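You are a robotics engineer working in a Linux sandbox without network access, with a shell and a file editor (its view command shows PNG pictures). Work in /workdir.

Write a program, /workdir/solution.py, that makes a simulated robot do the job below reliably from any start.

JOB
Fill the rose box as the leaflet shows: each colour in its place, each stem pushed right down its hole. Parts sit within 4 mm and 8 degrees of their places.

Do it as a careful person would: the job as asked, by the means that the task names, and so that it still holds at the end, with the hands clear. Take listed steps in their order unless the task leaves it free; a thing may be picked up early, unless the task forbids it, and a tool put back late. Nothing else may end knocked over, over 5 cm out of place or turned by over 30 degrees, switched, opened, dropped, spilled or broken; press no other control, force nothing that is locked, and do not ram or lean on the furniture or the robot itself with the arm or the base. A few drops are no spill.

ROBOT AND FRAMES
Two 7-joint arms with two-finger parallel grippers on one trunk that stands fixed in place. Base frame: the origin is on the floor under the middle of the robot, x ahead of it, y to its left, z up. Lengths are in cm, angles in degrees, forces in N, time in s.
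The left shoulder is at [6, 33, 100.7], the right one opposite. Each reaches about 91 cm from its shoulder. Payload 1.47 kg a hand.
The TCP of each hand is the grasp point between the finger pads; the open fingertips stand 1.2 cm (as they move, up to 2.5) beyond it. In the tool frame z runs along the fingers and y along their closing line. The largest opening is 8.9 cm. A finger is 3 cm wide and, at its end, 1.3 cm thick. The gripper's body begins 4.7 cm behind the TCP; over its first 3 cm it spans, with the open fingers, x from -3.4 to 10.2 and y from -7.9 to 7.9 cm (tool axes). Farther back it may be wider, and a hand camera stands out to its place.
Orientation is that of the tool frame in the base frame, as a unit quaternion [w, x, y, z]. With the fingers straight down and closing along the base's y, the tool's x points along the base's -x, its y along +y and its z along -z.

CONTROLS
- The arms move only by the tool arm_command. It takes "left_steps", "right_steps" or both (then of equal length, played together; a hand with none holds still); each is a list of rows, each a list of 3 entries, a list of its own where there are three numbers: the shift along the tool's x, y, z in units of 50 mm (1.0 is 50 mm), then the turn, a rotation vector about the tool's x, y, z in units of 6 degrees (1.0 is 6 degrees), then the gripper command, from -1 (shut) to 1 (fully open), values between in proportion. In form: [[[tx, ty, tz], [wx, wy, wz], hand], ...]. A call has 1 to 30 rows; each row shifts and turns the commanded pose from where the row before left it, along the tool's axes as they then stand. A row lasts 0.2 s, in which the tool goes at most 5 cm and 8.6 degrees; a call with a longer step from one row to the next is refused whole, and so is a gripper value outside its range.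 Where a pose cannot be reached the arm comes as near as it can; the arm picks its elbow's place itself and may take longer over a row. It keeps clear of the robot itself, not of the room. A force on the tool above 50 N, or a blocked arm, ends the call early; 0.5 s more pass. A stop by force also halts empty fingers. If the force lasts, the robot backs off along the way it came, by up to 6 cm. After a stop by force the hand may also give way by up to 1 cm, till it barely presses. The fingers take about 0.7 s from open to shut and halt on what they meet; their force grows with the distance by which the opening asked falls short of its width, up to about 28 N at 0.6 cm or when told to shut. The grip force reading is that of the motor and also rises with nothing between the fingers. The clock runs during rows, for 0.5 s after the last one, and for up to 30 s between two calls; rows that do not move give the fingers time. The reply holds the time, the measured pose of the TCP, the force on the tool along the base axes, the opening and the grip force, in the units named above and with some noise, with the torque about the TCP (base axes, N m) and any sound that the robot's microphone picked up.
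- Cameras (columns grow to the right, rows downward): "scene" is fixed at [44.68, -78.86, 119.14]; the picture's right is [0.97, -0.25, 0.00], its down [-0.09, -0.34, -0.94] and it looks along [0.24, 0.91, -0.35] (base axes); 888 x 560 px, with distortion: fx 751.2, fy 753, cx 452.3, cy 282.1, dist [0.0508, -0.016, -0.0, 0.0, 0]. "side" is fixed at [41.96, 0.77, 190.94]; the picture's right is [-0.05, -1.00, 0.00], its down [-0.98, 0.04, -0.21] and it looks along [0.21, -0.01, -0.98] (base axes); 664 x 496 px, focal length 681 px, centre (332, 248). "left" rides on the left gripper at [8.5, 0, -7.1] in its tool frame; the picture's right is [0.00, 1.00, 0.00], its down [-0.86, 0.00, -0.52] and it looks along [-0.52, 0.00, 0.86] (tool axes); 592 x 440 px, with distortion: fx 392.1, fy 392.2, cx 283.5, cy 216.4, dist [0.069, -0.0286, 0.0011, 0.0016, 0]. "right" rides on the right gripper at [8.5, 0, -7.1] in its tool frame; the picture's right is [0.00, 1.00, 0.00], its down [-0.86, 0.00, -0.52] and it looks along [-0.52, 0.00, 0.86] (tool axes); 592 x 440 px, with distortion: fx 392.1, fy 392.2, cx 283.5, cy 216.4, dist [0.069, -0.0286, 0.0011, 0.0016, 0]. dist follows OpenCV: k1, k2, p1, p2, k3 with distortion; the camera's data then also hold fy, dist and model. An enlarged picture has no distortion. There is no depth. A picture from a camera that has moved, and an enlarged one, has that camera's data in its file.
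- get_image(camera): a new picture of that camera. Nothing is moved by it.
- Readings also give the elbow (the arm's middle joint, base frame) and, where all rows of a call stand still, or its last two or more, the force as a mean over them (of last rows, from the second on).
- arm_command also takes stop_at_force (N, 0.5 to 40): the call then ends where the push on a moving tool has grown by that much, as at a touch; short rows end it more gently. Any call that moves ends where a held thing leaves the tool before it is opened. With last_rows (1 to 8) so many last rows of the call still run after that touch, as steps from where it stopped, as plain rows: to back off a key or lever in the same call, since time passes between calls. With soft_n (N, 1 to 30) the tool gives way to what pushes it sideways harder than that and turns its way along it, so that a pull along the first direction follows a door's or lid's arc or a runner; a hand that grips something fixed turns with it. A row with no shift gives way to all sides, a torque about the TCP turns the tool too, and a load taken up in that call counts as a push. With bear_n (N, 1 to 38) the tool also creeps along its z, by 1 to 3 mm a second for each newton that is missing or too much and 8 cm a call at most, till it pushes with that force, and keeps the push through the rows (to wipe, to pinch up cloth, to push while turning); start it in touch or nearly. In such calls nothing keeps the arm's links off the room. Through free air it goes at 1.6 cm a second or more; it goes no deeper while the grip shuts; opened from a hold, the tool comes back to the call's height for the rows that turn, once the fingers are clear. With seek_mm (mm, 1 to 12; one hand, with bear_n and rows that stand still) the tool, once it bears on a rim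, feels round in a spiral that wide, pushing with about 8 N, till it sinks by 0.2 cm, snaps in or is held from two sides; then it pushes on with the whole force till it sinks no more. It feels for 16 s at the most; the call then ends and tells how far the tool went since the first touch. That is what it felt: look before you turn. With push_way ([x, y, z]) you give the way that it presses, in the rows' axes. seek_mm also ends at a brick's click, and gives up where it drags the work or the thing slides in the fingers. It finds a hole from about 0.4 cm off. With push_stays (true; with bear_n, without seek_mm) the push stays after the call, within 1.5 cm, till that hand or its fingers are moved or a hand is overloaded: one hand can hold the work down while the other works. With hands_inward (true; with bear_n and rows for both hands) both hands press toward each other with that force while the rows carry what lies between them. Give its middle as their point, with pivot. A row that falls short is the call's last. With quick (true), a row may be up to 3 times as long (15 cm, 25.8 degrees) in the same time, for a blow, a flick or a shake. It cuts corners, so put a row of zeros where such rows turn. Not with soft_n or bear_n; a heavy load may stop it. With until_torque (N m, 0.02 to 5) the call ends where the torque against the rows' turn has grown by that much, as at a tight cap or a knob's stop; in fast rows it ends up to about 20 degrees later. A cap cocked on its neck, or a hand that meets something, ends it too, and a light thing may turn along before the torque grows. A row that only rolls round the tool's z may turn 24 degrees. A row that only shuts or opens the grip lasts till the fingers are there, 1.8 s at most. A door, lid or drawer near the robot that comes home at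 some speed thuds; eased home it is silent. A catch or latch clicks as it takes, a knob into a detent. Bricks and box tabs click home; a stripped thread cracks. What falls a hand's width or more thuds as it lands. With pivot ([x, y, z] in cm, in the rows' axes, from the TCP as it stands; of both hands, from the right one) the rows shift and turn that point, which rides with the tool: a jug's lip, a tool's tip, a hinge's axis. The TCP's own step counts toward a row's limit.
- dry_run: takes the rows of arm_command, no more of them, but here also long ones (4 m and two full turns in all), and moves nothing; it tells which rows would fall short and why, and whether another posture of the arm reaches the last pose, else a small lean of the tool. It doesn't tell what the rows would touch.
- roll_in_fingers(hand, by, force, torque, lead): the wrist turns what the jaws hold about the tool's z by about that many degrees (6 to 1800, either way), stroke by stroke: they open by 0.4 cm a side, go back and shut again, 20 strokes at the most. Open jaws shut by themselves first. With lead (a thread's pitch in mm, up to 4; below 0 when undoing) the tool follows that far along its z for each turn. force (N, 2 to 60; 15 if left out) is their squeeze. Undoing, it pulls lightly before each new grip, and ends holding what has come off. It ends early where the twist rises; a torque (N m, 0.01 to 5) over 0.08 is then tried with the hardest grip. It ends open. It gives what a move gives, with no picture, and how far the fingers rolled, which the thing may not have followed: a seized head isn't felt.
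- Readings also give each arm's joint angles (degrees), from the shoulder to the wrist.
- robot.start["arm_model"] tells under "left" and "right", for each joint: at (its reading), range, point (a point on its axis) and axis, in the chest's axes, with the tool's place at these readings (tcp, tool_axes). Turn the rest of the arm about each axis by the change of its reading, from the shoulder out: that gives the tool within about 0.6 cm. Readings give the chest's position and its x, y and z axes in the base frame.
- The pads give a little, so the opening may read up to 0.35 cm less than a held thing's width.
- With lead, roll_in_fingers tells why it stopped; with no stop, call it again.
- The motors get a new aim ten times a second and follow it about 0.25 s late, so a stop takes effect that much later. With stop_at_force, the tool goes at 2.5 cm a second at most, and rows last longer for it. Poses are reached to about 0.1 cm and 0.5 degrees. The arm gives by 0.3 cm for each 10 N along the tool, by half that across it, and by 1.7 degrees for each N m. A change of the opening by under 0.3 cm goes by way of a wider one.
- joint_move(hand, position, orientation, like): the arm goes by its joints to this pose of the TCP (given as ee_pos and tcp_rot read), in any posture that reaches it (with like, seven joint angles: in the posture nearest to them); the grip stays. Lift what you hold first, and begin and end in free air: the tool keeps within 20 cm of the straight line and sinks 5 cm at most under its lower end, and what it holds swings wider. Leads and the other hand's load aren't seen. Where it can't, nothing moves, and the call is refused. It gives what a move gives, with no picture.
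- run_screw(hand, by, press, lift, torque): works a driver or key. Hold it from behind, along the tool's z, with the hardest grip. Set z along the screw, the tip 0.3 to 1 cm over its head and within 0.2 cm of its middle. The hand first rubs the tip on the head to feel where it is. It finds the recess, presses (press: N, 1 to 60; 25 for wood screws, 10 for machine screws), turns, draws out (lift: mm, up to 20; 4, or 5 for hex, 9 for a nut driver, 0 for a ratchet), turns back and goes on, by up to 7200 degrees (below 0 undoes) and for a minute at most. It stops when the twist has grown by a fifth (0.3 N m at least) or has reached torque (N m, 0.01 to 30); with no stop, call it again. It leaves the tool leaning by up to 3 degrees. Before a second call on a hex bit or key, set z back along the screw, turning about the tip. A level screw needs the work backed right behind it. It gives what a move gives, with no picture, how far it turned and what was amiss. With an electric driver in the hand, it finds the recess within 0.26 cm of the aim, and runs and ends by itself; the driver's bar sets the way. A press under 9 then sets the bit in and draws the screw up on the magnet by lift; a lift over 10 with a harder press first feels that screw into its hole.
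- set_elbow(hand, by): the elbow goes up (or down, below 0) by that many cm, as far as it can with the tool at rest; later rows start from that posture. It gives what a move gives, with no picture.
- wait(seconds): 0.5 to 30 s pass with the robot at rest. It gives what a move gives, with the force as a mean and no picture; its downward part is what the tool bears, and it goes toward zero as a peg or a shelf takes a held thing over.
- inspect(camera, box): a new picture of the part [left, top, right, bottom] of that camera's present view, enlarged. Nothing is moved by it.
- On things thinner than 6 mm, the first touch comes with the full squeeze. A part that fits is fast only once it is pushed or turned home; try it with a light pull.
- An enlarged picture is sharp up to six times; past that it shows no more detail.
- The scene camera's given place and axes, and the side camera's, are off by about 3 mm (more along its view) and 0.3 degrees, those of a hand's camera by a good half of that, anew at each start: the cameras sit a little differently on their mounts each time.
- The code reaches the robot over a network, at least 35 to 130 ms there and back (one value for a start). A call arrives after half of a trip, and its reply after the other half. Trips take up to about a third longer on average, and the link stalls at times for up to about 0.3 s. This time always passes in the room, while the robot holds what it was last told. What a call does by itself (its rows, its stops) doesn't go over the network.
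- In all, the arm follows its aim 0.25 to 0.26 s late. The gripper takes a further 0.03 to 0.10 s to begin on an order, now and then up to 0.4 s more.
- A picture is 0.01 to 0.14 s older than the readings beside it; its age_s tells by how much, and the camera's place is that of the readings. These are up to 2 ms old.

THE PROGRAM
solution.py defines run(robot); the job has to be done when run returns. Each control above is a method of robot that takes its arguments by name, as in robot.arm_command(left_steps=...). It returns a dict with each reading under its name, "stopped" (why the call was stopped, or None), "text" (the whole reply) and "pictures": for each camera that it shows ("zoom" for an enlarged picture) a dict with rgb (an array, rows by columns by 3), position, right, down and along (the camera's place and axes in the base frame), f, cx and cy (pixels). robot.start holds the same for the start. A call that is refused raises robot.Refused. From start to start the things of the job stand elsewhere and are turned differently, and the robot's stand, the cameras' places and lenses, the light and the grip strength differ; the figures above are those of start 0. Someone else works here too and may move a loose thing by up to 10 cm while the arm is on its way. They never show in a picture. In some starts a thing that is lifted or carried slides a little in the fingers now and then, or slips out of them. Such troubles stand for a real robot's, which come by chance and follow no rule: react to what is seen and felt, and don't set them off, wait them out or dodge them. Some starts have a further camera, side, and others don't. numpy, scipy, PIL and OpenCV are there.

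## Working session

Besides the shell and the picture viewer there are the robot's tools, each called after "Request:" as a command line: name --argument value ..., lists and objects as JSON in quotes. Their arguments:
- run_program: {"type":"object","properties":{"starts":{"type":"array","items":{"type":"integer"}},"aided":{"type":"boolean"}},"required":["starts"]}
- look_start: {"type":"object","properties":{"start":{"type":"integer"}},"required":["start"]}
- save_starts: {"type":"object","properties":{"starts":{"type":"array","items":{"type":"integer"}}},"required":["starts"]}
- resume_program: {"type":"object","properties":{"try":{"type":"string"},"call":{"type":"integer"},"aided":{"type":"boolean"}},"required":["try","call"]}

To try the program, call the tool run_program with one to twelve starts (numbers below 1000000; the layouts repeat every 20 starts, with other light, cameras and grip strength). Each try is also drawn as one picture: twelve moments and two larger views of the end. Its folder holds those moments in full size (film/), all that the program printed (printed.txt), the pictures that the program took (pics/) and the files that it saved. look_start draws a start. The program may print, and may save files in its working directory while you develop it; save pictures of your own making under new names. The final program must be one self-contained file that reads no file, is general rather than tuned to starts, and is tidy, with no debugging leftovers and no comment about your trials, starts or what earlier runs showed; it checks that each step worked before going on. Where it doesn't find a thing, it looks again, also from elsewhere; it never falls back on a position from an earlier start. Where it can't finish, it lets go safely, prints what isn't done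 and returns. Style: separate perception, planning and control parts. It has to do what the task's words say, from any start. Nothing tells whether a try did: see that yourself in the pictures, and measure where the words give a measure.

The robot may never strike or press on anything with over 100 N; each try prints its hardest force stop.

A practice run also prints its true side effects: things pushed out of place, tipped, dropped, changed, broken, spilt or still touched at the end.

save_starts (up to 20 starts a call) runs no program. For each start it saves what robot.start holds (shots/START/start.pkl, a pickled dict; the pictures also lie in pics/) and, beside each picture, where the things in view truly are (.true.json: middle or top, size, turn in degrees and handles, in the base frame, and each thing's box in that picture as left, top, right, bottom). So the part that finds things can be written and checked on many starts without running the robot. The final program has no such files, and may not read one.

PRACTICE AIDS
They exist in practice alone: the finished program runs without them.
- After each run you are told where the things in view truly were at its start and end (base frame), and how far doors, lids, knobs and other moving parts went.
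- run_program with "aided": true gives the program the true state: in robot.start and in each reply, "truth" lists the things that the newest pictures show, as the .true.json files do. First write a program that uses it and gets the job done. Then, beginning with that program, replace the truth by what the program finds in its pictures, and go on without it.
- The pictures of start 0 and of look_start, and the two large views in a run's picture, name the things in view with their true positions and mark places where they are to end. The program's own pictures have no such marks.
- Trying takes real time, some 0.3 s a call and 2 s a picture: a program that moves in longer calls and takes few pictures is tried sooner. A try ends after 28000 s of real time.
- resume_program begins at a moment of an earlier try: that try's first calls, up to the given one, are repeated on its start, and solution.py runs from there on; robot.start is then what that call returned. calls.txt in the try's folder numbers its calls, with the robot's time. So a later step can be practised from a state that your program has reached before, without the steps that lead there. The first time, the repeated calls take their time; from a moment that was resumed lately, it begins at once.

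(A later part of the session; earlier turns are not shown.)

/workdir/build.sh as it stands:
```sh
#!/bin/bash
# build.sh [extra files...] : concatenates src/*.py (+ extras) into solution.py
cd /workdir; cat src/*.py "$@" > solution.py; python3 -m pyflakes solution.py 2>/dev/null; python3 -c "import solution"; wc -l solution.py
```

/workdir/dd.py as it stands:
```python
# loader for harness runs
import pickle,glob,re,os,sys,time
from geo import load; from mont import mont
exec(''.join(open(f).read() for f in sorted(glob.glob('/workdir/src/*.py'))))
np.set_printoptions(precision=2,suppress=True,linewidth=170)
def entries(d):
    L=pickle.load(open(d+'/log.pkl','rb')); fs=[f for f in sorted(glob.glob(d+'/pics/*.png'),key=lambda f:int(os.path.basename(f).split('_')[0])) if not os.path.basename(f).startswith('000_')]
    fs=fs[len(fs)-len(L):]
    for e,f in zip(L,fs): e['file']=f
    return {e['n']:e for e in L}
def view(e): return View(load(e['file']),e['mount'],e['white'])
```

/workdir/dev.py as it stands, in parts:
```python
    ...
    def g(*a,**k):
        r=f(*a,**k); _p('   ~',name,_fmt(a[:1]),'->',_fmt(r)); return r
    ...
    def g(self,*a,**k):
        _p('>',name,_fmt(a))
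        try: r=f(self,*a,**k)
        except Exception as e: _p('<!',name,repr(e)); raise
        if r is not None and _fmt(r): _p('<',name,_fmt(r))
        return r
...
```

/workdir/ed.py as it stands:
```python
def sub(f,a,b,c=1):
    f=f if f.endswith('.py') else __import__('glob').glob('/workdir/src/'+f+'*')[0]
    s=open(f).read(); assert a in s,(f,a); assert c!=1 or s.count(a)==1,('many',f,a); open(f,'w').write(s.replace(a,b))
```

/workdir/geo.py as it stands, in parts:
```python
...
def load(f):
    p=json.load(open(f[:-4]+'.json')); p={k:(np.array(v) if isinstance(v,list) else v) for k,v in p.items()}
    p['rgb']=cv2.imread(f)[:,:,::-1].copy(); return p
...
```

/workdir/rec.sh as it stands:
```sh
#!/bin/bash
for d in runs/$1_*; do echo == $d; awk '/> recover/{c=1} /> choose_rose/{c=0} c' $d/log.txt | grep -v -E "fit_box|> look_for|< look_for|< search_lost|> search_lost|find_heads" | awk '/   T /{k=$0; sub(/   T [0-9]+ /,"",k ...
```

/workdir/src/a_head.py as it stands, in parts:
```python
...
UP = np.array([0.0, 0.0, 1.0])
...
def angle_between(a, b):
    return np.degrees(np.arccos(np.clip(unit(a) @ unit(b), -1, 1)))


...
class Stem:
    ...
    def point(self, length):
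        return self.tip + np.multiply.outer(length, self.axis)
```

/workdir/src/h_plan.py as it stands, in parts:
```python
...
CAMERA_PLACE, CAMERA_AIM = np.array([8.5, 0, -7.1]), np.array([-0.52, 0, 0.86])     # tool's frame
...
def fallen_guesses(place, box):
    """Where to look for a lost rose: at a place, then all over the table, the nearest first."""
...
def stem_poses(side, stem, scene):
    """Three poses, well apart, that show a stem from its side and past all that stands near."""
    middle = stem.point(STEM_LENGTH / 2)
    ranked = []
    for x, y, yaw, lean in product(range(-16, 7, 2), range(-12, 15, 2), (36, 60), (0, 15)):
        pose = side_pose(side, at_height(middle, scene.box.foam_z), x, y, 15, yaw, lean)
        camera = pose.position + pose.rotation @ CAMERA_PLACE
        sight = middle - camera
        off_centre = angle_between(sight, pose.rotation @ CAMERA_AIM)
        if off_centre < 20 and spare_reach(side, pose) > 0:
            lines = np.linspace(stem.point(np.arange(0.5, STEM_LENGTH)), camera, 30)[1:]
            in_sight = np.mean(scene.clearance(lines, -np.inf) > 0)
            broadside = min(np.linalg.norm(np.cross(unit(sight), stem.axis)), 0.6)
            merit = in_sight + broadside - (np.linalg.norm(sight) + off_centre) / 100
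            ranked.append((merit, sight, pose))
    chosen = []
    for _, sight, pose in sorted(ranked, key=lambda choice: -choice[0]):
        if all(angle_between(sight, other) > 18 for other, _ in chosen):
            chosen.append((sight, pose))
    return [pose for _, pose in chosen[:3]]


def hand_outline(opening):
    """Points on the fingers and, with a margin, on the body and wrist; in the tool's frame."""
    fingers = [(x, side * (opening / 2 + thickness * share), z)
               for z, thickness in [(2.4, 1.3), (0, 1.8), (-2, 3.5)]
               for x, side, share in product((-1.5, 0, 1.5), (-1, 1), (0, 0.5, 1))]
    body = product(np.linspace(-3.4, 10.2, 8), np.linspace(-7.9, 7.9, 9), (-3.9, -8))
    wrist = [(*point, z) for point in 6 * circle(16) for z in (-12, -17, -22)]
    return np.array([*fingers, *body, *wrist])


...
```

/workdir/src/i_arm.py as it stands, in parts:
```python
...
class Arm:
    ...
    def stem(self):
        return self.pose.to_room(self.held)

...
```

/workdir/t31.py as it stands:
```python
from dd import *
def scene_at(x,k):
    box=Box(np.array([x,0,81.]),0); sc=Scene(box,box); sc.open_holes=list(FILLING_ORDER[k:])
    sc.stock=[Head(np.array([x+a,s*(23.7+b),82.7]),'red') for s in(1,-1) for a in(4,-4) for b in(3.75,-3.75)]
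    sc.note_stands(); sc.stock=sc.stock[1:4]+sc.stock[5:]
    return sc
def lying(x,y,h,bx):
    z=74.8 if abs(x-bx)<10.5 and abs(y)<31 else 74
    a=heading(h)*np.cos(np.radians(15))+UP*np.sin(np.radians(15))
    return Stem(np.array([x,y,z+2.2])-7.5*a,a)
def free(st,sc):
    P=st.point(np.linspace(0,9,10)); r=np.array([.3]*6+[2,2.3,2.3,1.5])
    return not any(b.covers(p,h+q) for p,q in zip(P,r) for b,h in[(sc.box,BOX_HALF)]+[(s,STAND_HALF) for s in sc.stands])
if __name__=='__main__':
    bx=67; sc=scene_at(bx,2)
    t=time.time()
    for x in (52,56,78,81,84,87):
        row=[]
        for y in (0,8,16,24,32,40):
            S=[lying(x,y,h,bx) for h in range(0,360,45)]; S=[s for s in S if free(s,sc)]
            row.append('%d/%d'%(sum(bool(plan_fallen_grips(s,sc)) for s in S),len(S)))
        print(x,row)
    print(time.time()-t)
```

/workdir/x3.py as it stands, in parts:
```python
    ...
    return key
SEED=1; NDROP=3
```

```bash
cd /workdir && ./rec.sh 030 | sed -n 1,75p; grep -n -A28 "> bring_closer" runs/030_start36/log.txt | cut -c1-170 | head -80
```

```text
== runs/030_start36
> recover [1]
   T 43 [('p', [76.8, 27.1, 79.0], 101.0, 142)]
   ff 43 Stem[76.15 28.76 82.36][ 11.5 -21.3]z-0.91
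   ff 49 Stem[76.53 30.06 82.63][  3.4 -34.9]z-0.79
< pick_fallen left
< hand_over right
> recover [0]
   T 121 [('r', [83.3, 16.2, 75.8], -41.0, 83)]
   ff 121 Stem[79.45 13.77 75.85][47.4 32.1]z0.01
   ff 127 Stem[79.55 13.57 75.51][45.5 34.5]z0.07
> bring_closer [Stem[79.55 13.57 75.51][45.5 34.5]z0.07]
< pick_fallen left
   ~ laying_pose [1] -> Pose[63.63 42.14 77.43]
> put_down [left]
> recover [0]
   T 150 [('r', [62.3, 43.9, 75.8], -145.0, 83)]
   ff 150 Stem[60.93 47.53 73.69][ 24.7 -50.5]z0.19
   ff 156 Stem[60.94 47.48 73.71][ 24.4 -50.8]z0.18
> bring_closer [Stem[60.94 47.48 73.71][ 24.4 -50.8]z0.18]
< pick_fallen left
   ~ laying_pose [1] -> Pose[63.39 41.48 77.94]
> put_down [left]
> recover [0]
   T 179 [('r', [63.5, 45.1, 75.8], -164.0, 83)]
   ff 179 Stem[63.44 49.34 74.06][  8.6 -56.5]z0.08
   ff 185 Stem[62.93 49.43 74.97][ 11.9 -56. ]z-0.02
< pick_fallen left
< hand_over right
> recover [2]
   T 258 [('w', [76.5, -13.9, 75.9], -96.0, 66)]
   ff 258 Stem[ 80.42 -13.95  73.93][-49.6  -1.1]z0.50
   ff 264 Stem[ 80.45 -13.91  73.89][-50.6  -0.5]z0.47
> bring_closer [Stem[ 80.45 -13.91  73.89][-50.6  -0.5]z0.47]
<! bring_closer Trouble("the fallen rose is out of the fingers' reach")
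== runs/030_start43
> recover [1]
   T 43 [('p', [82.4, 30.6, 78.5], 37.0, 180)]
   ff 43 Stem[82.31 30.86 82.74][-0.  -1.2]z-1.00
   ff 49 Stem[82.35 30.88 82.75][ 0.6 -1.9]z-1.00
< pick_fallen left
< hand_over right
> recover [0]
   T 120 [('r', [74.9, 8.9, 76.6], 149.0, 83)]
   ff 120 None
> count_all []
   ff 136 Stem[74.49  4.7  76.06][ 5. 56.]z0.19
   ff 142 None
   ff 148 None
   ff 156 None
   ff 164 None
   ff 172 Stem[74.22  4.14 76.84][ 7.9 56.8]z-0.00
   ff 180 None
   ff 188 None
   ff 196 None
   ff 202 None
   ff 208 None
   ff 216 None
   ff 222 None
   ff 230 None
   ff 238 None
   ff 244 None
   ff 252 None
   ff 258 None
   ff 266 None
   ff 272 None
> recover [2]
   T 332 [('w', [107.5, -10.7, 75.8], 125.0, 83), ('r', [74.9, 8.9, 76.6], 149.0, 83)]
   ff 332 Stem[73.18  0.58 81.75][ 9.  52.3]z-0.38
   ff 340 None
> count_all []
   ff 355 Stem[74.24  4.13 76.51][ 6.4 56.8]z0.07
   ff 363 None
   ff 371 None
   ff 377 None
194:> bring_closer [Stem[79.55 13.57 75.51][45.5 34.5]z0.07]
195-> pick_fallen [Stem[79.55 13.57 75.51][45.5 34.5]z0.07 <function crosswise_grips at 0x7f31b2ba6160>]
196-132 l arm_c 188.4 [65.46, 13.22, 95.91] F [-1.1, -0.2, 0.3] op 6.01 0.0 j 163.6 
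197-133 l arm_c 189.6 [65.42, 13.15, 99.94] F [-0.6, -0.9, -0.2] op 6.01 0.0 j 163.4 
198-134 l joint 193.2 [79.49, 18.06, 98.49] F [0.6, -1.2, -0.8] op 6.01 0.1 j [12.6, 36.4, 0.3, 74.3, -9.7, 40.6, 18.5] 
199-135 l arm_c 199.8 [82.19, 18.11, 83.85] F [-0.2, 0.8, 0.3] op 6.01 0.0 j 20.4 
200-136 l arm_c 201.8 [82.66, 18.07, 80.73] F [0.1, 0.1, -0.2] op 6.01 0.0 j 20.7 
201-137 l arm_c 204.2 [84.7, 18.12, 77.23] F [-0.2, 0.2, -0.7] op 6.01 0.0 j 19.7 
202-138 l arm_c 205.7 [84.72, 18.11, 77.35] F [-0.2, -1.1, 0.6] op 4.23 27.7 j 19.7 
203-139 l arm_c 208.3 [84.68, 18.15, 89.39] F [0.2, 0.0, -0.5] op 4.23 27.5 j 17.4 
204-140 l arm_c 209.9 [79.36, 18.03, 98.4] F [0.1, 0.2, -0.2] op 4.23 27.5 j 18.5 
205-< pick_fallen left
206-   ~ laying_pose [1] -> Pose[63.63 42.14 77.43]
207-> put_down [left]
208-141 l joint 213.6 [64.96, 47.22, 98.54] F [-0.4, 0.0, 0.4] op 4.23 26.8 j [-26.0, 49.7, 5.9, 42.8, 20.2, 105.6, -124.1] 
209-142 l arm_c 215.0 [63.47, 41.87, 89.37] F [-0.1, 0.0, -0.1] op 4.23 27.6 j -128.3 
210-143 l arm_c 221.0 [63.69, 42.12, 77.33] F [0.0, -1.1, 1.5] op 4.23 27.0 j -133.0 FORCE
211-> let_go [left]
212-144 l arm_c 222.0 [63.69, 42.12, 77.32] F [-0.5, -0.2, 0.4] op 5.59 0.0 j -133.0 
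213-145 l arm_c 224.6 [63.72, 42.05, 94.03] F [0.2, -0.3, 0.9] op 5.59 0.1 j -125.3 
214-<! recover Trouble('the fallen rose had to be brought closer first')
215-> free_hands []
216-146 l arm_c 225.6 [63.72, 42.03, 95.85] F [-0.1, 0.5, 0.2] op 5.59 0.2 j -124.3 
217-147 l arm_c 226.8 [63.72, 42.03, 95.85] F [0.4, -0.6, -0.3] op 8.89 0.0 j -124.3 
218-148 r arm_c 228.3 [49.96, -30.01, 102.97] F [0.1, 0.0, -0.5] op 8.91 0.1 j 122.3 
219-> recover [0]
220-> search_lost [[63.69 42.12 77.33] red]
221-> look_for_fallen [Stem[63.69 42.12 85.9 ][-0. -0.]z-1.00 red]
222-149 l arm_c 232.1 [58.32, 45.8, 95.89] F [0.2, 0.0, -0.2] op 8.89 0.1 j -175.4 
--
239:> bring_closer [Stem[60.94 47.48 73.71][ 24.4 -50.8]z0.18]
240-> pick_fallen [Stem[60.94 47.48 73.71][ 24.4 -50.8]z0.18 <function crosswise_grips at 0x7f31b2ba6160>]
241-161 l arm_c 242.2 [57.93, 45.89, 95.89] F [-0.5, -0.6, -0.8] op 5.99 0.0 j -175.1 
242-162 l arm_c 243.6 [57.87, 45.94, 99.85] F [-0.4, -1.2, 0.1] op 5.99 0.0 j -174.9 
243-163 l joint 247.4 [64.15, 40.82, 99.87] F [0.5, -0.2, 0.7] op 5.99 0.0 j [-8.6, 22.5, 1.2, 82.2, -0.4, 75.5, -112.5] 
244-164 l arm_c 254.0 [64.18, 40.82, 85.17] F [-0.1, 0.3, -0.3] op 5.99 0.0 j -113.2 
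245-165 l arm_c 256.6 [64.16, 40.79, 80.83] F [-0.1, 0.2, -0.1] op 5.99 0.1 j -113.2 
246-166 l arm_c 259.2 [64.08, 40.97, 76.79] F [0.2, 0.6, -0.2] op 5.99 0.0 j -113.3 
247-167 l arm_c 260.9 [64.07, 40.92, 76.82] F [0.2, 0.5, 0.6] op 4.12 27.9 j -113.2 
248-168 l arm_c 263.3 [64.19, 40.75, 88.77] F [-0.3, -0.5, -0.2] op 4.07 27.6 j -112.7 
249-169 l arm_c 264.9 [64.27, 40.76, 99.87] F [-0.2, -0.1, 0.7] op 4.07 27.7 j -112.6 
250-< pick_fallen left
251-   ~ laying_pose [1] -> Pose[63.39 41.48 77.94]
252-> put_down [left]
253-170 l joint 266.4 [63.37, 41.46, 99.91] F [-0.4, -0.5, 0.4] op 4.07 27.7 j [-11.9, 21.0, 4.5, 84.3, -1.8, 74.9, -142.3] 
254-171 l arm_c 267.8 [63.31, 41.43, 89.81] F [-0.4, -0.1, -1.1] op 4.07 28.0 j -141.7 
255-172 l arm_c 273.6 [63.41, 41.52, 77.42] F [-0.5, -0.4, -0.8] op 4.07 27.5 j -141.8 
256-> let_go [left]
257-173 l arm_c 274.6 [63.42, 41.51, 77.43] F [0.3, -0.6, -0.5] op 5.59 0.2 j -141.8 
258-174 l arm_c 277.2 [63.18, 41.56, 94.13] F [-0.2, 0.2, -0.5] op 5.59 0.0 j -142.2 
259-<! recover Trouble('the fallen rose had to be brought closer first')
260-> free_hands []
261-175 l arm_c 278.2 [63.24, 41.51, 95.95] F [-0.3, 0.0, 1.0] op 5.59 0.1 j -142.2 
262-176 l arm_c 279.4 [63.24, 41.51, 95.96] F [-0.2, 0.2, 0.1] op 8.86 0.1 j -142.2 
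263-177 r arm_c 280.2 [49.96, -30.0, 102.97] F [1.0, 0.1, -0.7] op 8.91 0.0 j 122.3 
264-> recover [0]
265-> search_lost [[63.41 41.52 77.42] red]
266-> look_for_fallen [Stem[63.41 41.52 85.9 ][-0. -0.]z-1.00 red]
267-178 l arm_c 283.7 [58.21, 45.11, 95.92] F [0.0, -0.1, 0.5] op 8.86 0.0 j -175.6 
--
401:> bring_closer [Stem[ 80.45 -13.91  73.89][-50.6  -0.5]z0.47]
402-> pick_fallen [Stem[ 80.45 -13.91  73.89][-50.6  -0.5]z0.47 <function crosswise_grips at 0x7f31b2ba6160>]
403-<! bring_closer Trouble("the fallen rose is out of the fingers' reach")
404-<! recover Trouble("the fallen rose is out of the fingers' reach")
405-> free_hands []
406-269 l arm_c 417.4 [50.0, 30.0, 103.01] F [-0.3, 0.2, -0.1] op 8.88 0.1 j 121.9 
407-270 r arm_c 418.4 [70.38, -7.94, 95.87] F [0.0, -0.2, -0.3] op 8.89 0.1 j 167.7 
408-271 r arm_c 419.2 [70.38, -7.93, 95.85] F [0.2, 0.2, -0.3] op 8.89 0.0 j 167.7 
409-> choose_rose [2]
410-272 r arm_c 421.2 [59.81, -26.64, 102.03] F [-0.2, 0.5, -1.3] op 8.89 0.0 j 139.5 
411-   T 273 [('w', [76.5, -13.9, 75.9], -96.0, 66)]
412-   ~ find_heads [View#273] -> [red[ 60.05 -28.15  82.6 ] pink[ 68.38 -20.78  82.6 ] pink[ 68.07 -28.48  82.6 ]]
413-274 r arm_c 422.9 [59.74, -28.6, 109.13] F [0.1, 0.0, -0.1] op 8.89 0.1 j 137.6 
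414-   T 275 [('w', [76.5, -13.9, 75.9], -96.0, 66)]
415-   ~ find_heads [View#275] -> [pink[ 68.4  -20.79  82.6 ] pink[ 68.06 -28.44  82.6 ] red[ 59.83 -28.22  82.6 ]]
416-276 r arm_c 424.9 [52.23, -32.69, 105.02] F [-1.7, -0.5, 0.5] op 8.89 0.0 j 129.9 
417-   T 277 [('w', [76.5, -13.9, 75.9], -96.0, 66)]
418-   ~ find_heads [View#277] -> [pink[ 67.95 -28.45  82.6 ] pink[ 68.3  -20.84  82.6 ] red[ 60.   -27.98  82.6 ]]
419-278 r arm_c 427.1 [66.41, -32.45, 105.13] F [0.9, 0.5, 0.0] op 8.89 0.1 j 134.4 
420-   T 279 [('w', [76.5, -13.9, 75.9], -96.0, 66)]
```

```bash
cd /workdir && cat > t35.py <<'E'
from dd import *
rows=[]
for d in sorted(glob.glob('runs/02[5-9]_*')+glob.glob('runs/03*')+glob.glob('runs/02[34]_*')):
    if not os.path.exists(d+'/log.pkl'): continue
    L={e['n']:e for e in pickle.load(open(d+'/log.pkl','rb'))}
    for line in open(d+'/log.txt'):
        m=re.match(r'\s+~ find_fallen \[\[(.*?)\]\] -> Stem\[(.*?)\]\[(.*?)\]z(.*)',line)
        if not m: continue
        ns=[int(x) for x in re.findall(r'\d+',m[1])]; tip=np.array(m[2].split(),float); ax=np.r_[np.radians(np.array(m[3].split(),float)),float(m[4])]
        T=[t for n in ns for t in (L[n]['truth'] or []) if t['name'].endswith('rose') and t['tilt']>4]
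        if not T: continue
        c=tip+4.5*ax; t=min(T,key=lambda t:np.linalg.norm(c-t['centre'])); e=c-t['centre']
        cams=[L[n]['pose'][0]+L[n]['pose'][1]@CAMERA_PLACE for n in ns]
        N=[np.cross(tip+2.5*ax-p,ax) for p in cams]
        sep=max(angle_between(a,b) for a in N for b in N)
        rows.append((sep,np.linalg.norm(e-ax*(e@ax)),abs(e@ax),t['tilt'],len(ns),d[5:],ns[0]))
for r in sorted(rows): print('%5.1f across %.2f along %.2f'%r[:3],*r[3:])
E
python3 t35.py
```

```text
  0.0 across 0.98 along 0.16 83 3 030_start36 185
  0.1 across 1.39 along 0.30 83 3 030_start36 150
  0.1 across 1.51 along 0.18 83 3 030_start36 179
  0.5 across 1.41 along 0.37 83 3 030_start36 156
  3.1 across 0.21 along 0.08 83 3 029_start36 410
  3.1 across 0.23 along 0.06 83 3 029_start36 278
  3.6 across 0.52 along 3.68 83 2 029_start43 295
  4.4 across 2.06 along 2.72 83 3 029_start36 446
  4.6 across 2.23 along 2.59 83 3 029_start36 374
  5.0 across 2.62 along 2.24 83 3 029_start36 313
  9.1 across 0.17 along 0.24 83 3 029_start43 358
  9.2 across 0.15 along 0.14 83 3 029_start43 96
  9.4 across 0.21 along 0.29 83 3 029_start43 265
  9.4 across 0.54 along 3.30 83 3 029_start36 201
  9.5 across 0.10 along 0.04 83 3 029_start36 416
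  9.6 across 0.78 along 3.18 83 3 029_start36 452
  9.8 across 0.05 along 3.51 83 3 029_start36 153
 10.3 across 0.05 along 0.07 83 3 029_start36 79
 10.5 across 0.13 along 0.01 83 3 029_start36 284
 10.5 across 0.45 along 0.02 83 3 030_start6 78
 11.2 across 0.80 along 3.18 83 3 029_start43 170
 11.2 across 0.25 along 0.04 83 3 029_start43 259
 11.5 across 0.10 along 3.52 83 3 029_start36 195
 11.5 across 0.27 along 0.15 83 3 029_start43 387
 11.6 across 0.43 along 3.32 83 3 029_start43 164
 12.0 across 0.27 along 3.44 83 3 029_start43 393
 12.0 across 0.19 along 0.30 83 3 024_start2 69
 12.1 across 0.35 along 0.03 83 3 029_start43 352
 12.2 across 0.31 along 0.17 83 2 023_start9 951
 12.5 across 0.27 along 3.68 83 3 029_start36 147
 12.9 across 0.29 along 0.72 142 3 030_start36 43
 13.3 across 0.46 along 0.09 83 2 030_start6 84
 13.8 across 0.41 along 0.00 77 3 024_start6 541
 13.8 across 0.38 along 0.14 77 3 024_start6 839
 14.0 across 0.37 along 0.15 77 3 024_start6 767
 14.4 across 0.17 along 0.26 83 3 029_start43 88
 14.4 across 0.88 along 3.92 180 3 023_start4 83
 14.5 across 2.93 along 65.83 83 3 023_start9 243
 14.6 across 0.02 along 0.13 142 3 024_start11 148
 15.0 across 0.27 along 0.25 83 3 023_start9 695
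 15.2 across 1.75 along 66.05 83 3 023_start9 459
 15.9 across 0.08 along 3.56 83 3 029_start36 319
 16.0 across 0.20 along 3.57 83 3 029_start43 299
 16.1 across 0.18 along 0.22 83 3 030_start6 105
 16.2 across 0.23 along 3.58 83 3 029_start36 380
 16.2 across 0.17 along 0.09 83 3 030_start36 127
 16.2 across 0.16 along 0.12 83 3 024_start2 270
 16.4 across 0.11 along 0.21 83 3 024_start2 63
 16.4 across 35.68 along 55.99 83 3 023_start9 491
 16.9 across 0.35 along 0.05 83 3 023_start6 464
 16.9 across 0.48 along 0.25 83 3 023_start6 258
 17.0 across 0.27 along 0.01 83 3 023_start6 490
 17.2 across 0.34 along 0.06 83 3 023_start6 308
 17.5 across 0.54 along 0.28 83 3 023_start6 283
 17.5 across 0.28 along 0.00 83 3 023_start6 438
 17.6 across 0.62 along 3.58 76 3 024_start2 322
 17.6 across 4.64 along 5.69 83 3 030_start43 489
 17.7 across 0.13 along 0.07 142 3 024_start11 225
 18.2 across 0.53 along 0.32 76 3 024_start2 409
 18.2 across 0.71 along 3.47 76 3 024_start2 445
 18.2 across 0.18 along 0.05 83 3 030_start36 121
 19.1 across 0.21 along 0.32 83 3 030_start6 111
 19.5 across 0.69 along 0.53 76 3 024_start2 370
 19.6 across 0.89 along 1.38 77 3 024_start6 422
 20.1 across 0.91 along 1.40 77 3 024_start6 652
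 20.5 across 0.23 along 3.62 76 3 024_start2 328
 20.6 across 0.48 along 0.06 77 3 024_start6 833
 20.7 across 0.94 along 1.70 77 3 024_start6 821
 20.7 across 0.88 along 1.37 75 3 024_start6 335
 20.8 across 0.46 along 0.05 77 3 024_start6 535
 20.9 across 0.26 along 0.57 83 3 023_start6 199
 21.0 across 0.07 along 0.01 76 3 024_start2 415
 21.1 across 1.00 along 1.60 77 3 024_start6 749
 21.1 across 0.27 along 0.25 83 3 030_start43 136
 21.2 across 0.57 along 0.28 77 3 024_start6 761
 21.2 across 0.22 along 0.01 83 3 024_start6 193
 21.6 across 0.18 along 0.35 180 3 023_start4 41
 21.8 across 0.21 along 0.33 180 3 023_start4 321
 21.8 across 0.03 along 0.08 83 3 024_start2 276
 21.9 across 0.94 along 1.49 77 3 024_start6 523
 22.0 across 22.63 along 60.01 83 3 023_start9 303
 22.0 across 0.30 along 0.23 180 3 023_start4 63
 22.5 across 0.23 along 0.02 76 3 024_start2 376
 23.2 across 0.71 along 3.45 83 3 030_start43 425
 24.1 across 0.41 along 0.14 77 3 024_start6 428
 24.4 across 0.35 along 0.08 75 3 024_start6 341
 24.5 across 0.33 along 0.05 77 3 024_start6 658
 24.7 across 0.38 along 0.98 83 3 023_start9 907
 25.0 across 0.24 along 0.10 83 2 023_start6 380
 25.1 across 0.30 along 0.27 83 2 023_start6 234
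 25.3 across 0.42 along 0.18 83 2 023_start6 415
 25.3 across 0.16 along 0.29 83 3 024_start6 577
 25.4 across 0.30 along 0.05 142 2 030_start6 317
 25.6 across 0.14 along 0.09 180 3 024_start2 191
 25.7 across 0.59 along 0.19 83 3 024_start6 465
 25.9 across 0.10 along 0.33 180 3 024_start2 185
 26.9 across 0.32 along 0.10 83 2 023_start6 314
 27.1 across 0.28 along 0.31 83 3 030_start43 355
 27.3 across 0.29 along 0.02 83 2 023_start6 419
 27.3 across 0.28 along 0.00 83 2 024_start6 247
 27.3 across 0.37 along 0.02 83 2 023_start6 384
 27.4 across 0.14 along 0.30 83 3 024_start6 695
 27.5 across 0.25 along 0.04 83 2 023_start6 289
 28.1 across 0.35 along 0.09 83 2 023_start6 264
 28.6 across 0.40 along 0.10 83 2 023_start6 238
 28.7 across 0.39 along 0.15 83 2 023_start6 444
 28.8 across 0.65 along 3.29 76 3 024_start2 451
 29.1 across 0.63 along 0.38 83 2 024_start6 199
 29.2 across 0.24 along 0.30 83 3 030_start43 172
 29.2 across 0.46 along 0.19 83 2 023_start6 205
 29.4 across 0.21 along 0.01 83 2 023_start6 470
 30.1 across 0.32 along 0.10 83 2 023_start6 496
 30.4 across 0.06 along 0.16 142 3 024_start11 231
 31.8 across 0.47 along 0.03 77 3 024_start6 594
 31.8 across 0.72 along 1.13 142 3 030_start6 192
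 32.8 across 0.27 along 0.37 180 3 024_start2 158
 32.8 across 53.61 along 44.69 83 3 023_start9 203
 34.9 across 67.82 along 45.00 180 3 024_start11 674
 35.0 across 0.31 along 1.30 99 3 024_start6 104
 35.8 across 68.82 along 42.08 180 3 024_start11 469
 37.4 across 0.31 along 0.20 99 3 024_start6 110
 37.8 across 0.18 along 0.03 83 3 024_start6 241
 37.9 across 0.08 along 0.13 142 3 024_start11 154
 39.0 across 0.54 along 0.14 83 3 024_start6 276
 41.2 across 37.96 along 56.20 83 3 023_start9 803
 42.3 across 0.29 along 0.12 66 3 030_start36 258
 43.4 across 0.04 along 0.23 180 3 024_start2 152
 47.2 across 0.06 along 0.32 142 3 030_start6 311
 48.1 across 28.00 along 36.22 83 3 023_start9 437
 50.2 across 41.94 along 47.72 83 3 023_start9 275
 50.7 across 22.18 along 42.67 83 3 023_start9 749
 52.1 across 0.20 along 0.53 180 3 023_start4 327
 52.2 across 0.13 along 0.19 142 3 030_start36 49
 53.9 across 0.14 along 0.25 180 3 030_start43 49
 55.5 across 0.19 along 0.26 180 3 030_start43 43
 58.0 across 0.09 along 0.07 66 3 030_start36 264
 62.0 across 73.90 along 30.59 180 3 024_start11 451
 67.1 across 0.11 along 0.53 180 3 023_start4 97
 75.3 across 69.83 along 3.08 83 3 023_start9 598
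 78.1 across 10.03 along 8.23 83 3 024_start6 457
 78.3 across 10.09 along 8.58 83 3 024_start6 795
 79.5 across 10.09 along 8.63 83 3 024_start6 723
 81.3 across 10.26 along 9.27 83 3 024_start6 687
 81.6 across 10.12 along 8.83 83 3 024_start6 569
 81.8 across 72.13 along 27.64 180 3 024_start11 435
 84.4 across 0.95 along 4.64 83 3 029_start36 71
 88.6 across 71.77 along 28.54 180 3 024_start11 646
 89.1 across 16.15 along 4.41 180 3 023_start4 135
 90.5 across 18.02 along 54.36 83 3 023_start9 771
 92.7 across 10.15 along 8.60 83 3 024_start6 497
 94.4 across 1.57 along 5.31 83 3 030_start43 332
100.9 across 80.95 along 1.67 180 3 024_start11 588
102.9 across 80.30 along 6.87 180 3 024_start11 361
112.8 across 1.09 along 1.34 180 3 023_start4 155
113.7 across 0.61 along 0.57 83 2 023_start9 915
115.9 across 80.93 along 0.40 180 3 024_start11 377
124.0 across 37.31 along 31.87 83 3 023_start9 707
130.3 across 0.58 along 0.82 77 3 024_start6 588
132.4 across 0.53 along 0.49 83 3 023_start9 945
132.8 across 0.52 along 0.49 83 3 023_start9 785
133.5 across 0.51 along 0.19 83 3 023_start9 257
137.0 across 72.30 along 27.21 180 3 024_start11 544
138.0 across 0.50 along 0.30 83 3 023_start9 473
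141.0 across 16.00 along 21.29 26 3 023_start11 146
143.1 across 55.50 along 39.62 83 3 023_start9 883
144.4 across 0.71 along 0.24 83 3 024_start6 270
146.6 across 55.56 along 39.78 83 3 023_start9 363
154.0 across 55.77 along 39.40 83 3 023_start9 671
154.9 across 65.51 along 43.85 180 3 024_start11 558
157.0 across 71.52 along 28.80 180 3 024_start11 339
162.0 across 1.15 along 0.84 142 3 030_start6 186
168.2 across 75.61 along 21.47 180 3 024_start11 572
172.3 across 0.44 along 0.49 99 3 024_start6 80
172.3 across 53.59 along 15.16 83 3 023_start9 417
177.6 across 3.02 along 5.29 83 3 030_start43 471
```

```bash
cd /workdir && cat > t36.py <<'E'
from t31 import *
from collections import Counter
sc=scene_at(66,3)
def info(side,s):
    P=stem_poses(side,s,sc); cams=[p.position+p.rotation@CAMERA_PLACE for p in P]
    N=[np.cross(s.point(2.5)-c,s.axis) for c in cams]
    sep=max([min(angle_between(a,b),180-angle_between(a,b)) for a in N for b in N] or [0])
    return '%d:%2.0f'%(len(P),sep)
for x,y in((50,5),(55,20),(63,42),(66,55),(78,16),(82,8),(84,30),(82,50)):
    print(x,y,[info(1,lying(x,y,h,66)) for h in range(0,180,30)],info(1,Stem(np.array([x,y,86.]),-UP)))
print([info(1,g) for g in fallen_guesses(np.array([66,10,85.]),sc.box) if g.tip[1]>0])
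E
python3 t36.py
python3 - <<'E'
from ed import sub
sub('h_','''        if all(angle_between(sight, other) > 18 for other, _ in chosen):
''','''        planes = [np.cross([sight, other], stem.axis) for other, _ in chosen]
        if (all(angle_between(sight, other) > 18 for other, _ in chosen)
                and all(angle_between(*pair) > 10 for pair in planes)):
''')
E
echo; python3 t36.py
```

```text
50 5 ['3:18', '3:22', '3:22', '3:27', '3:37', '3:25'] 3:27
55 20 ['3:18', '3:22', '3:22', '3:27', '3:37', '3:25'] 3:27
63 42 ['3:18', '3:22', '3:22', '3:27', '3:37', '3:25'] 3:27
66 55 ['3:18', '3:22', '3:22', '3:27', '3:37', '3:25'] 3:27
78 16 ['3:33', '3:13', '3:17', '3:21', '3:32', '2:36'] 3:58
82 8 ['3:27', '3:21', '2:12', '2:12', '1: 0', '2:33'] 3:51
84 30 ['3:22', '3:20', '2:14', '2: 0', '2: 3', '2:30'] 3:47
82 50 ['3:20', '3:20', '2:12', '2:17', '2: 0', '2:24'] 3:31
['3:27', '3:27', '3:12', '3:51', '3:27', '3:27', '3:27', '3:54', '3:27', '3:27']

50 5 ['2:15', '3:24', '3:28', '3:27', '3:37', '3:25'] 3:45
55 20 ['2:15', '3:24', '3:28', '3:27', '3:37', '3:25'] 3:45
63 42 ['2:15', '3:24', '3:28', '3:27', '3:37', '3:25'] 3:45
66 55 ['2:15', '3:24', '3:28', '3:27', '3:37', '3:25'] 3:45
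78 16 ['3:33', '3:29', '2:14', '3:21', '3:38', '2:36'] 3:58
82 8 ['2:18', '3:28', '2:12', '2:12', '1: 0', '2:33'] 3:51
84 30 ['3:22', '3:36', '2:14', '2:12', '1: 0', '2:30'] 3:47
82 50 ['3:38', '3:36', '2:12', '2:17', '1: 0', '2:24'] 3:46
['3:45', '3:45', '3:30', '3:51', '3:45', '3:45', '3:45', '3:54', '3:45', '3:45']
```

```bash
cd /workdir && python3 - <<'E'
s=open('src/h_plan.py').read()
a=s.index('    chosen = []\n    for _, sight, pose in sorted(ranked'); b=s.index('def hand_outline')
s=s[:a]+'''    chosen = []
    while ranked and len(chosen) < 3:
        _, taken, best = max(ranked, key=lambda choice: choice[0])
        chosen.append(best)
        # Views that lie in one plane with the stem say little about its distance.
        ranked = [(merit - 0.3 * (angle_between(*np.cross([sight, taken], stem.axis)) < 10),
                   sight, pose)
                  for merit, sight, pose in ranked if angle_between(sight, taken) > 18]
    return chosen


'''+s[b:]
open('src/h_plan.py','w').write(s)
E
python3 t36.py; awk 'length>100' src/*.py; sed -i 's/^SEED=1; NDROP=3/SEED=7; NDROP=2/' x3.py; ./build.sh dev.py x3.py
```

```text
50 5 ['3:18', '3:24', '3:28', '3:27', '3:37', '3:25'] 3:45
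55 20 ['3:18', '3:24', '3:28', '3:27', '3:37', '3:25'] 3:45
63 42 ['3:18', '3:24', '3:28', '3:27', '3:37', '3:25'] 3:45
66 55 ['3:18', '3:24', '3:28', '3:27', '3:37', '3:25'] 3:45
78 16 ['3:33', '3:29', '3:17', '3:21', '3:38', '2:36'] 3:58
82 8 ['3:27', '3:28', '2:12', '2:12', '1: 0', '2:33'] 3:51
84 30 ['3:22', '3:36', '2:14', '3:14', '2: 3', '2:30'] 3:47
82 50 ['3:38', '3:36', '2:12', '2:17', '2: 0', '2:24'] 3:46
['3:45', '3:45', '3:14', '3:51', '3:45', '3:45', '3:45', '3:54', '3:45', '3:45']
1683 solution.py
```

Request:
run_program --starts '[2,5,9,14,17,21]' --aided true

```text
start 2: the program ran to its end; ended at 704 s after 555 calls; force stops 0; side effects: none; picture: runs/031_start2/film.png
truly, at the start (base frame, cm): rose box middle [66.6, 0.0, 78.3], turned -89.0 degrees; red rose middle [63.1, -27.6, 79.7], turned -89.0 degrees; pink rose middle [62.2, 19.9, 79.7], turned -89.0 degrees; white rose middle [70.2, 20.1, 79.7], turned -89.0 degrees; pink rose middle [71.0, -19.9, 79.7], turned -89.0 degrees; pink rose middle [70.0, 27.6, 79.7], turned -89.0 degrees; white rose middle [63.0, -20.1, 79.7], turned -89.0 degrees; pink rose middle [71.1, -27.4, 79.7], turned -89.0 degrees; red rose middle [62.0, 27.4, 79.7], turned -89.0 degrees
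truly, at the end (base frame, cm): rose box middle [66.6, 0.0, 78.3], turned -89.0 degrees; red rose middle [63.6, -9.7, 80.5], turned -89.0 degrees; pink rose middle [69.8, 3.2, 80.5], turned 81.0 degrees; white rose middle [63.4, 3.1, 80.5], turned -84.0 degrees; pink rose middle [70.0, -9.6, 80.5], turned -89.0 degrees; pink rose middle [63.2, 9.5, 80.5], turned -89.0 degrees; white rose middle [69.8, -3.2, 80.5], turned -89.0 degrees; pink rose middle [63.5, -3.3, 80.5], turned -89.0 degrees; red rose middle [69.9, 16.0, 76.6], turned -76.0 degrees; flower stand middle [66.1, 23.8, 77.5], turned -89.0 degrees; flower stand middle [67.0, -23.8, 77.5], turned -89.0 degrees; rose box project board middle [66.6, 0.0, 74.4], turned -89.0 degrees
drop 2 carry
Hole 2: the rose slipped out of the fingers.
drop 1 carry
Hole 1: the rose slipped out of the fingers.
Hole 1: the red rose could not be gripped.
Hole 1: the red rose could not be gripped.
Hole 1: the red rose could not be gripped.
Hole 1: the red rose could not be gripped.
Hole 1: the red rose could not be gripped.
Hole 1: the red rose could not be gripped.
Hole 1: the red rose could not be gripped.
Hole 1: the red rose is no longer where it stood.
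Hole 1: the fallen rose is out of the fingers' reach.
Hole 1: no red rose was found.
Not done: holes 1

start 5: the program ran to its end; ended at 366 s after 296 calls; force stops 0; side effects: none; picture: runs/031_start5/film.png
truly, at the start (base frame, cm): rose box middle [67.2, 0.2, 78.3], turned -90.0 degrees; red rose middle [63.1, -27.3, 79.7], turned -90.0 degrees; pink rose middle [63.4, 20.2, 79.7], turned -90.0 degrees; white rose middle [71.4, 20.2, 79.7], turned -90.0 degrees; pink rose middle [71.1, -19.8, 79.7], turned -90.0 degrees; pink rose middle [71.4, 27.7, 79.7], turned -90.0 degrees; white rose middle [63.1, -19.8, 79.7], turned -90.0 degrees; pink rose middle [71.1, -27.3, 79.7], turned -90.0 degrees; red rose middle [63.4, 27.7, 79.7], turned -90.0 degrees; flower stand middle [67.4, 23.9, 77.5], turned -90.0 degrees
truly, at the end (base frame, cm): rose box middle [67.2, 0.2, 78.3], turned -90.0 degrees; red rose middle [64.0, -9.3, 80.5], turned -90.0 degrees; pink rose middle [70.5, 3.4, 80.5], turned -90.0 degrees; white rose middle [64.0, 3.5, 80.5], turned -170.0 degrees; pink rose middle [70.5, -9.4, 80.5], turned -90.0 degrees; pink rose middle [64.1, 9.9, 80.5], turned -90.0 degrees; white rose middle [70.5, -3.0, 80.5], turned -92.0 degrees; pink rose middle [64.1, -3.0, 80.5], turned -88.0 degrees; red rose middle [70.5, 9.8, 80.5], turned -90.0 degrees; flower stand middle [67.1, -23.6, 77.5], turned -90.0 degrees; flower stand middle [67.4, 23.9, 77.5], turned -90.0 degrees; rose box project board middle [67.2, 0.2, 74.4], turned -90.0 degrees
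drop 3 hover
Hole 3: the rose slipped out of the fingers.
drop 6 carry
Hole 6: the rose slipped out of the fingers.
The box is filled.

start 9: the program ran to its end; ended at 378 s after 303 calls; force stops 0; side effects: none; picture: runs/031_start9/film.png
truly, at the start (base frame, cm): rose box middle [70.5, 0.1, 78.3], turned -94.0 degrees; red rose middle [64.8, -27.1, 79.7], turned -94.0 degrees; pink rose middle [67.8, 20.3, 79.7], turned -94.0 degrees; white rose middle [75.8, 19.8, 79.7], turned -94.0 degrees; pink rose middle [73.2, -20.2, 79.7], turned -94.0 degrees; pink rose middle [76.3, 27.2, 79.7], turned -94.0 degrees; white rose middle [65.2, -19.6, 79.7], turned -94.0 degrees; pink rose middle [72.7, -27.6, 79.7], turned -94.0 degrees; red rose middle [68.3, 27.8, 79.7], turned -94.0 degrees; flower stand middle [72.0, 23.8, 77.5], turned -94.0 degrees
truly, at the end (base frame, cm): rose box middle [70.6, 0.1, 78.3], turned -94.0 degrees; red rose middle [66.7, -9.2, 80.5], turned -93.0 degrees; pink rose middle [74.0, 3.1, 80.5], turned -92.0 degrees; white rose middle [67.6, 3.5, 80.5], turned -93.0 degrees; pink rose middle [73.2, -9.7, 80.5], turned -94.0 degrees; pink rose middle [68.0, 9.9, 80.5], turned -93.0 degrees; white rose middle [73.6, -3.4, 80.5], turned -94.0 degrees; pink rose middle [67.2, -2.9, 80.5], turned -93.0 degrees; red rose middle [74.4, 9.5, 80.5], turned -93.0 degrees; flower stand middle [68.9, -23.5, 77.5], turned -93.0 degrees; flower stand middle [72.1, 23.8, 77.5], turned -94.0 degrees
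drop 2 lift
Hole 2: the rose slipped out of the fingers.
drop 4 carry
Hole 4: the rose slipped out of the fingers.
The box is filled.

start 14: the program ran to its end; ended at 414 s after 327 calls; force stops 0; side effects: none; picture: runs/031_start14/film.png
truly, at the start (base frame, cm): rose box middle [67.3, 0.4, 78.3], turned -89.0 degrees; red rose middle [64.0, -27.2, 79.7], turned -89.0 degrees; pink rose middle [62.7, 20.3, 79.7], turned -89.0 degrees; white rose middle [70.7, 20.5, 79.7], turned -89.0 degrees; pink rose middle [71.8, -19.5, 79.7], turned -89.0 degrees; pink rose middle [70.6, 28.0, 79.7], turned -89.0 degrees; white rose middle [63.8, -19.7, 79.7], turned -89.0 degrees; pink rose middle [72.0, -27.0, 79.7], turned -89.0 degrees; red rose middle [62.6, 27.8, 79.7], turned -89.0 degrees; flower stand middle [66.7, 24.1, 77.5], turned -89.0 degrees
truly, at the end (base frame, cm): rose box middle [67.3, 0.4, 78.3], turned -88.0 degrees; red rose middle [64.5, -9.4, 80.5], turned -132.0 degrees; pink rose middle [70.5, 3.7, 80.5], turned -88.0 degrees; white rose middle [64.1, 3.5, 80.5], turned -89.0 degrees; pink rose middle [70.8, -9.1, 80.5], turned 46.0 degrees; pink rose middle [63.8, 9.9, 80.5], turned -88.0 degrees; white rose middle [70.6, -2.7, 80.5], turned -89.0 degrees; pink rose middle [64.2, -2.9, 80.5], turned -88.0 degrees; red rose middle [70.3, 10.1, 80.5], turned -88.0 degrees; flower stand middle [66.7, 24.1, 77.5], turned -89.0 degrees; flower stand middle [67.8, -23.3, 77.5], turned -89.0 degrees; rose box project board middle [67.3, 0.4, 74.4], turned -89.0 degrees
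drop 4 lift
Hole 4: the rose slipped out of the fingers.
drop 8 carry
Hole 8: the rose slipped out of the fingers.
The box is filled.

start 17: the program ran to its end; ended at 1051 s after 787 calls; force stops 0; side effects: roses on the floor; picture: runs/031_start17/film.png
truly, at the start (base frame, cm): rose box middle [67.1, -0.2, 78.3], turned -92.0 degrees; red rose middle [62.0, -27.5, 79.7], turned -92.0 degrees; pink rose middle [63.9, 20.0, 79.7], turned -92.0 degrees; white rose middle [71.9, 19.7, 79.7], turned -92.0 degrees; pink rose middle [70.3, -20.3, 79.7], turned -92.0 degrees; pink rose middle [72.2, 27.2, 79.7], turned -92.0 degrees; white rose middle [62.3, -20.0, 79.7], turned -92.0 degrees; pink rose middle [70.0, -27.8, 79.7], turned -92.0 degrees; red rose middle [64.2, 27.5, 79.7], turned -92.0 degrees; flower stand middle [68.1, 23.6, 77.5], turned -92.0 degrees
truly, at the end (base frame, cm): rose box middle [67.2, -0.1, 78.3], turned -92.0 degrees; red rose middle [70.8, 9.3, 80.5], turned -92.0 degrees; pink rose middle [70.5, 2.9, 80.5], turned -92.0 degrees; white rose middle [64.0, 3.2, 80.5], turned -93.0 degrees; pink rose middle [70.0, -9.8, 80.5], turned -93.0 degrees; pink rose middle [64.4, 9.6, 80.5], turned -93.0 degrees; white rose middle [70.2, -3.4, 80.5], turned 41.0 degrees; pink rose middle [63.8, -3.2, 80.5], turned -93.0 degrees; red rose middle [7.0, -34.1, 1.8], turned 29.0 degrees; flower stand middle [66.1, -23.9, 77.5], turned -92.0 degrees; flower stand middle [68.0, 23.6, 77.5], turned -93.0 degrees; rose box project board middle [67.1, -0.2, 74.4], turned -92.0 degrees
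drop 1 lift
Hole 1: the rose slipped out of the fingers.
drop 3 carry
Hole 3: the rose slipped out of the fingers.
Hole 8: no red rose was found.
Hole 8: no red rose was found.
Not done: holes 8

start 21: the program ran to its end; ended at 847 s after 660 calls; force stops 0; side effects: none; picture: runs/031_start21/film.png
truly, at the start (base frame, cm): rose box middle [69.5, 0.4, 78.3], turned -90.0 degrees; red rose middle [65.4, -27.1, 79.7], turned -90.0 degrees; pink rose middle [65.7, 20.4, 79.7], turned -90.0 degrees; white rose middle [73.7, 20.3, 79.7], turned -90.0 degrees; pink rose middle [73.4, -19.7, 79.7], turned -90.0 degrees; pink rose middle [73.7, 27.8, 79.7], turned -90.0 degrees; white rose middle [65.4, -19.6, 79.7], turned -90.0 degrees; pink rose middle [73.4, -27.2, 79.7], turned -90.0 degrees; red rose middle [65.7, 27.9, 79.7], turned -90.0 degrees; flower stand middle [69.7, 24.1, 77.5], turned -90.0 degrees
truly, at the end (base frame, cm): rose box middle [69.6, 0.3, 78.3], turned -90.0 degrees; red rose middle [66.4, -9.3, 80.5], turned -91.0 degrees; pink rose middle [72.8, 3.5, 80.5], turned -90.0 degrees; white rose middle [72.8, -2.9, 80.5], turned -90.0 degrees; pink rose middle [72.7, -9.3, 80.5], turned -35.0 degrees; pink rose middle [66.4, 10.0, 80.5], turned -90.0 degrees; white rose middle [69.6, -14.9, 76.6], turned -103.0 degrees; pink rose middle [66.3, -2.8, 80.5], turned -91.0 degrees; red rose middle [72.9, 9.9, 80.5], turned -90.0 degrees; flower stand middle [69.4, -23.4, 77.5], turned -90.0 degrees; flower stand middle [69.7, 24.1, 77.5], turned -90.0 degrees
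drop 3 carry
Hole 3: the rose slipped out of the fingers.
Hole 3: the fallen rose is out of the fingers' reach.
Hole 3: the white rose could not be gripped.
Hole 3: the fallen rose is out of the fingers' reach.
drop 4 carry
Hole 4: the rose slipped out of the fingers.
Hole 6: the fallen rose is out of the fingers' reach.
Hole 6: the white rose could not be gripped.
Hole 6: the fallen rose is out of the fingers' reach.
Hole 6: the white rose could not be gripped.
Hole 6: the fallen rose is out of the fingers' reach.
Hole 6: the white rose could not be gripped.
Hole 6: the fallen rose is out of the fingers' reach.
Hole 6: the white rose could not be gripped.
Hole 6: the white rose could not be gripped.
Hole 6: the fallen rose is out of the fingers' reach.
Hole 6: the white rose could not be gripped.
Hole 6: the fallen rose is out of the fingers' reach.
Hole 6: no white rose was found.
Not done: holes 6
```

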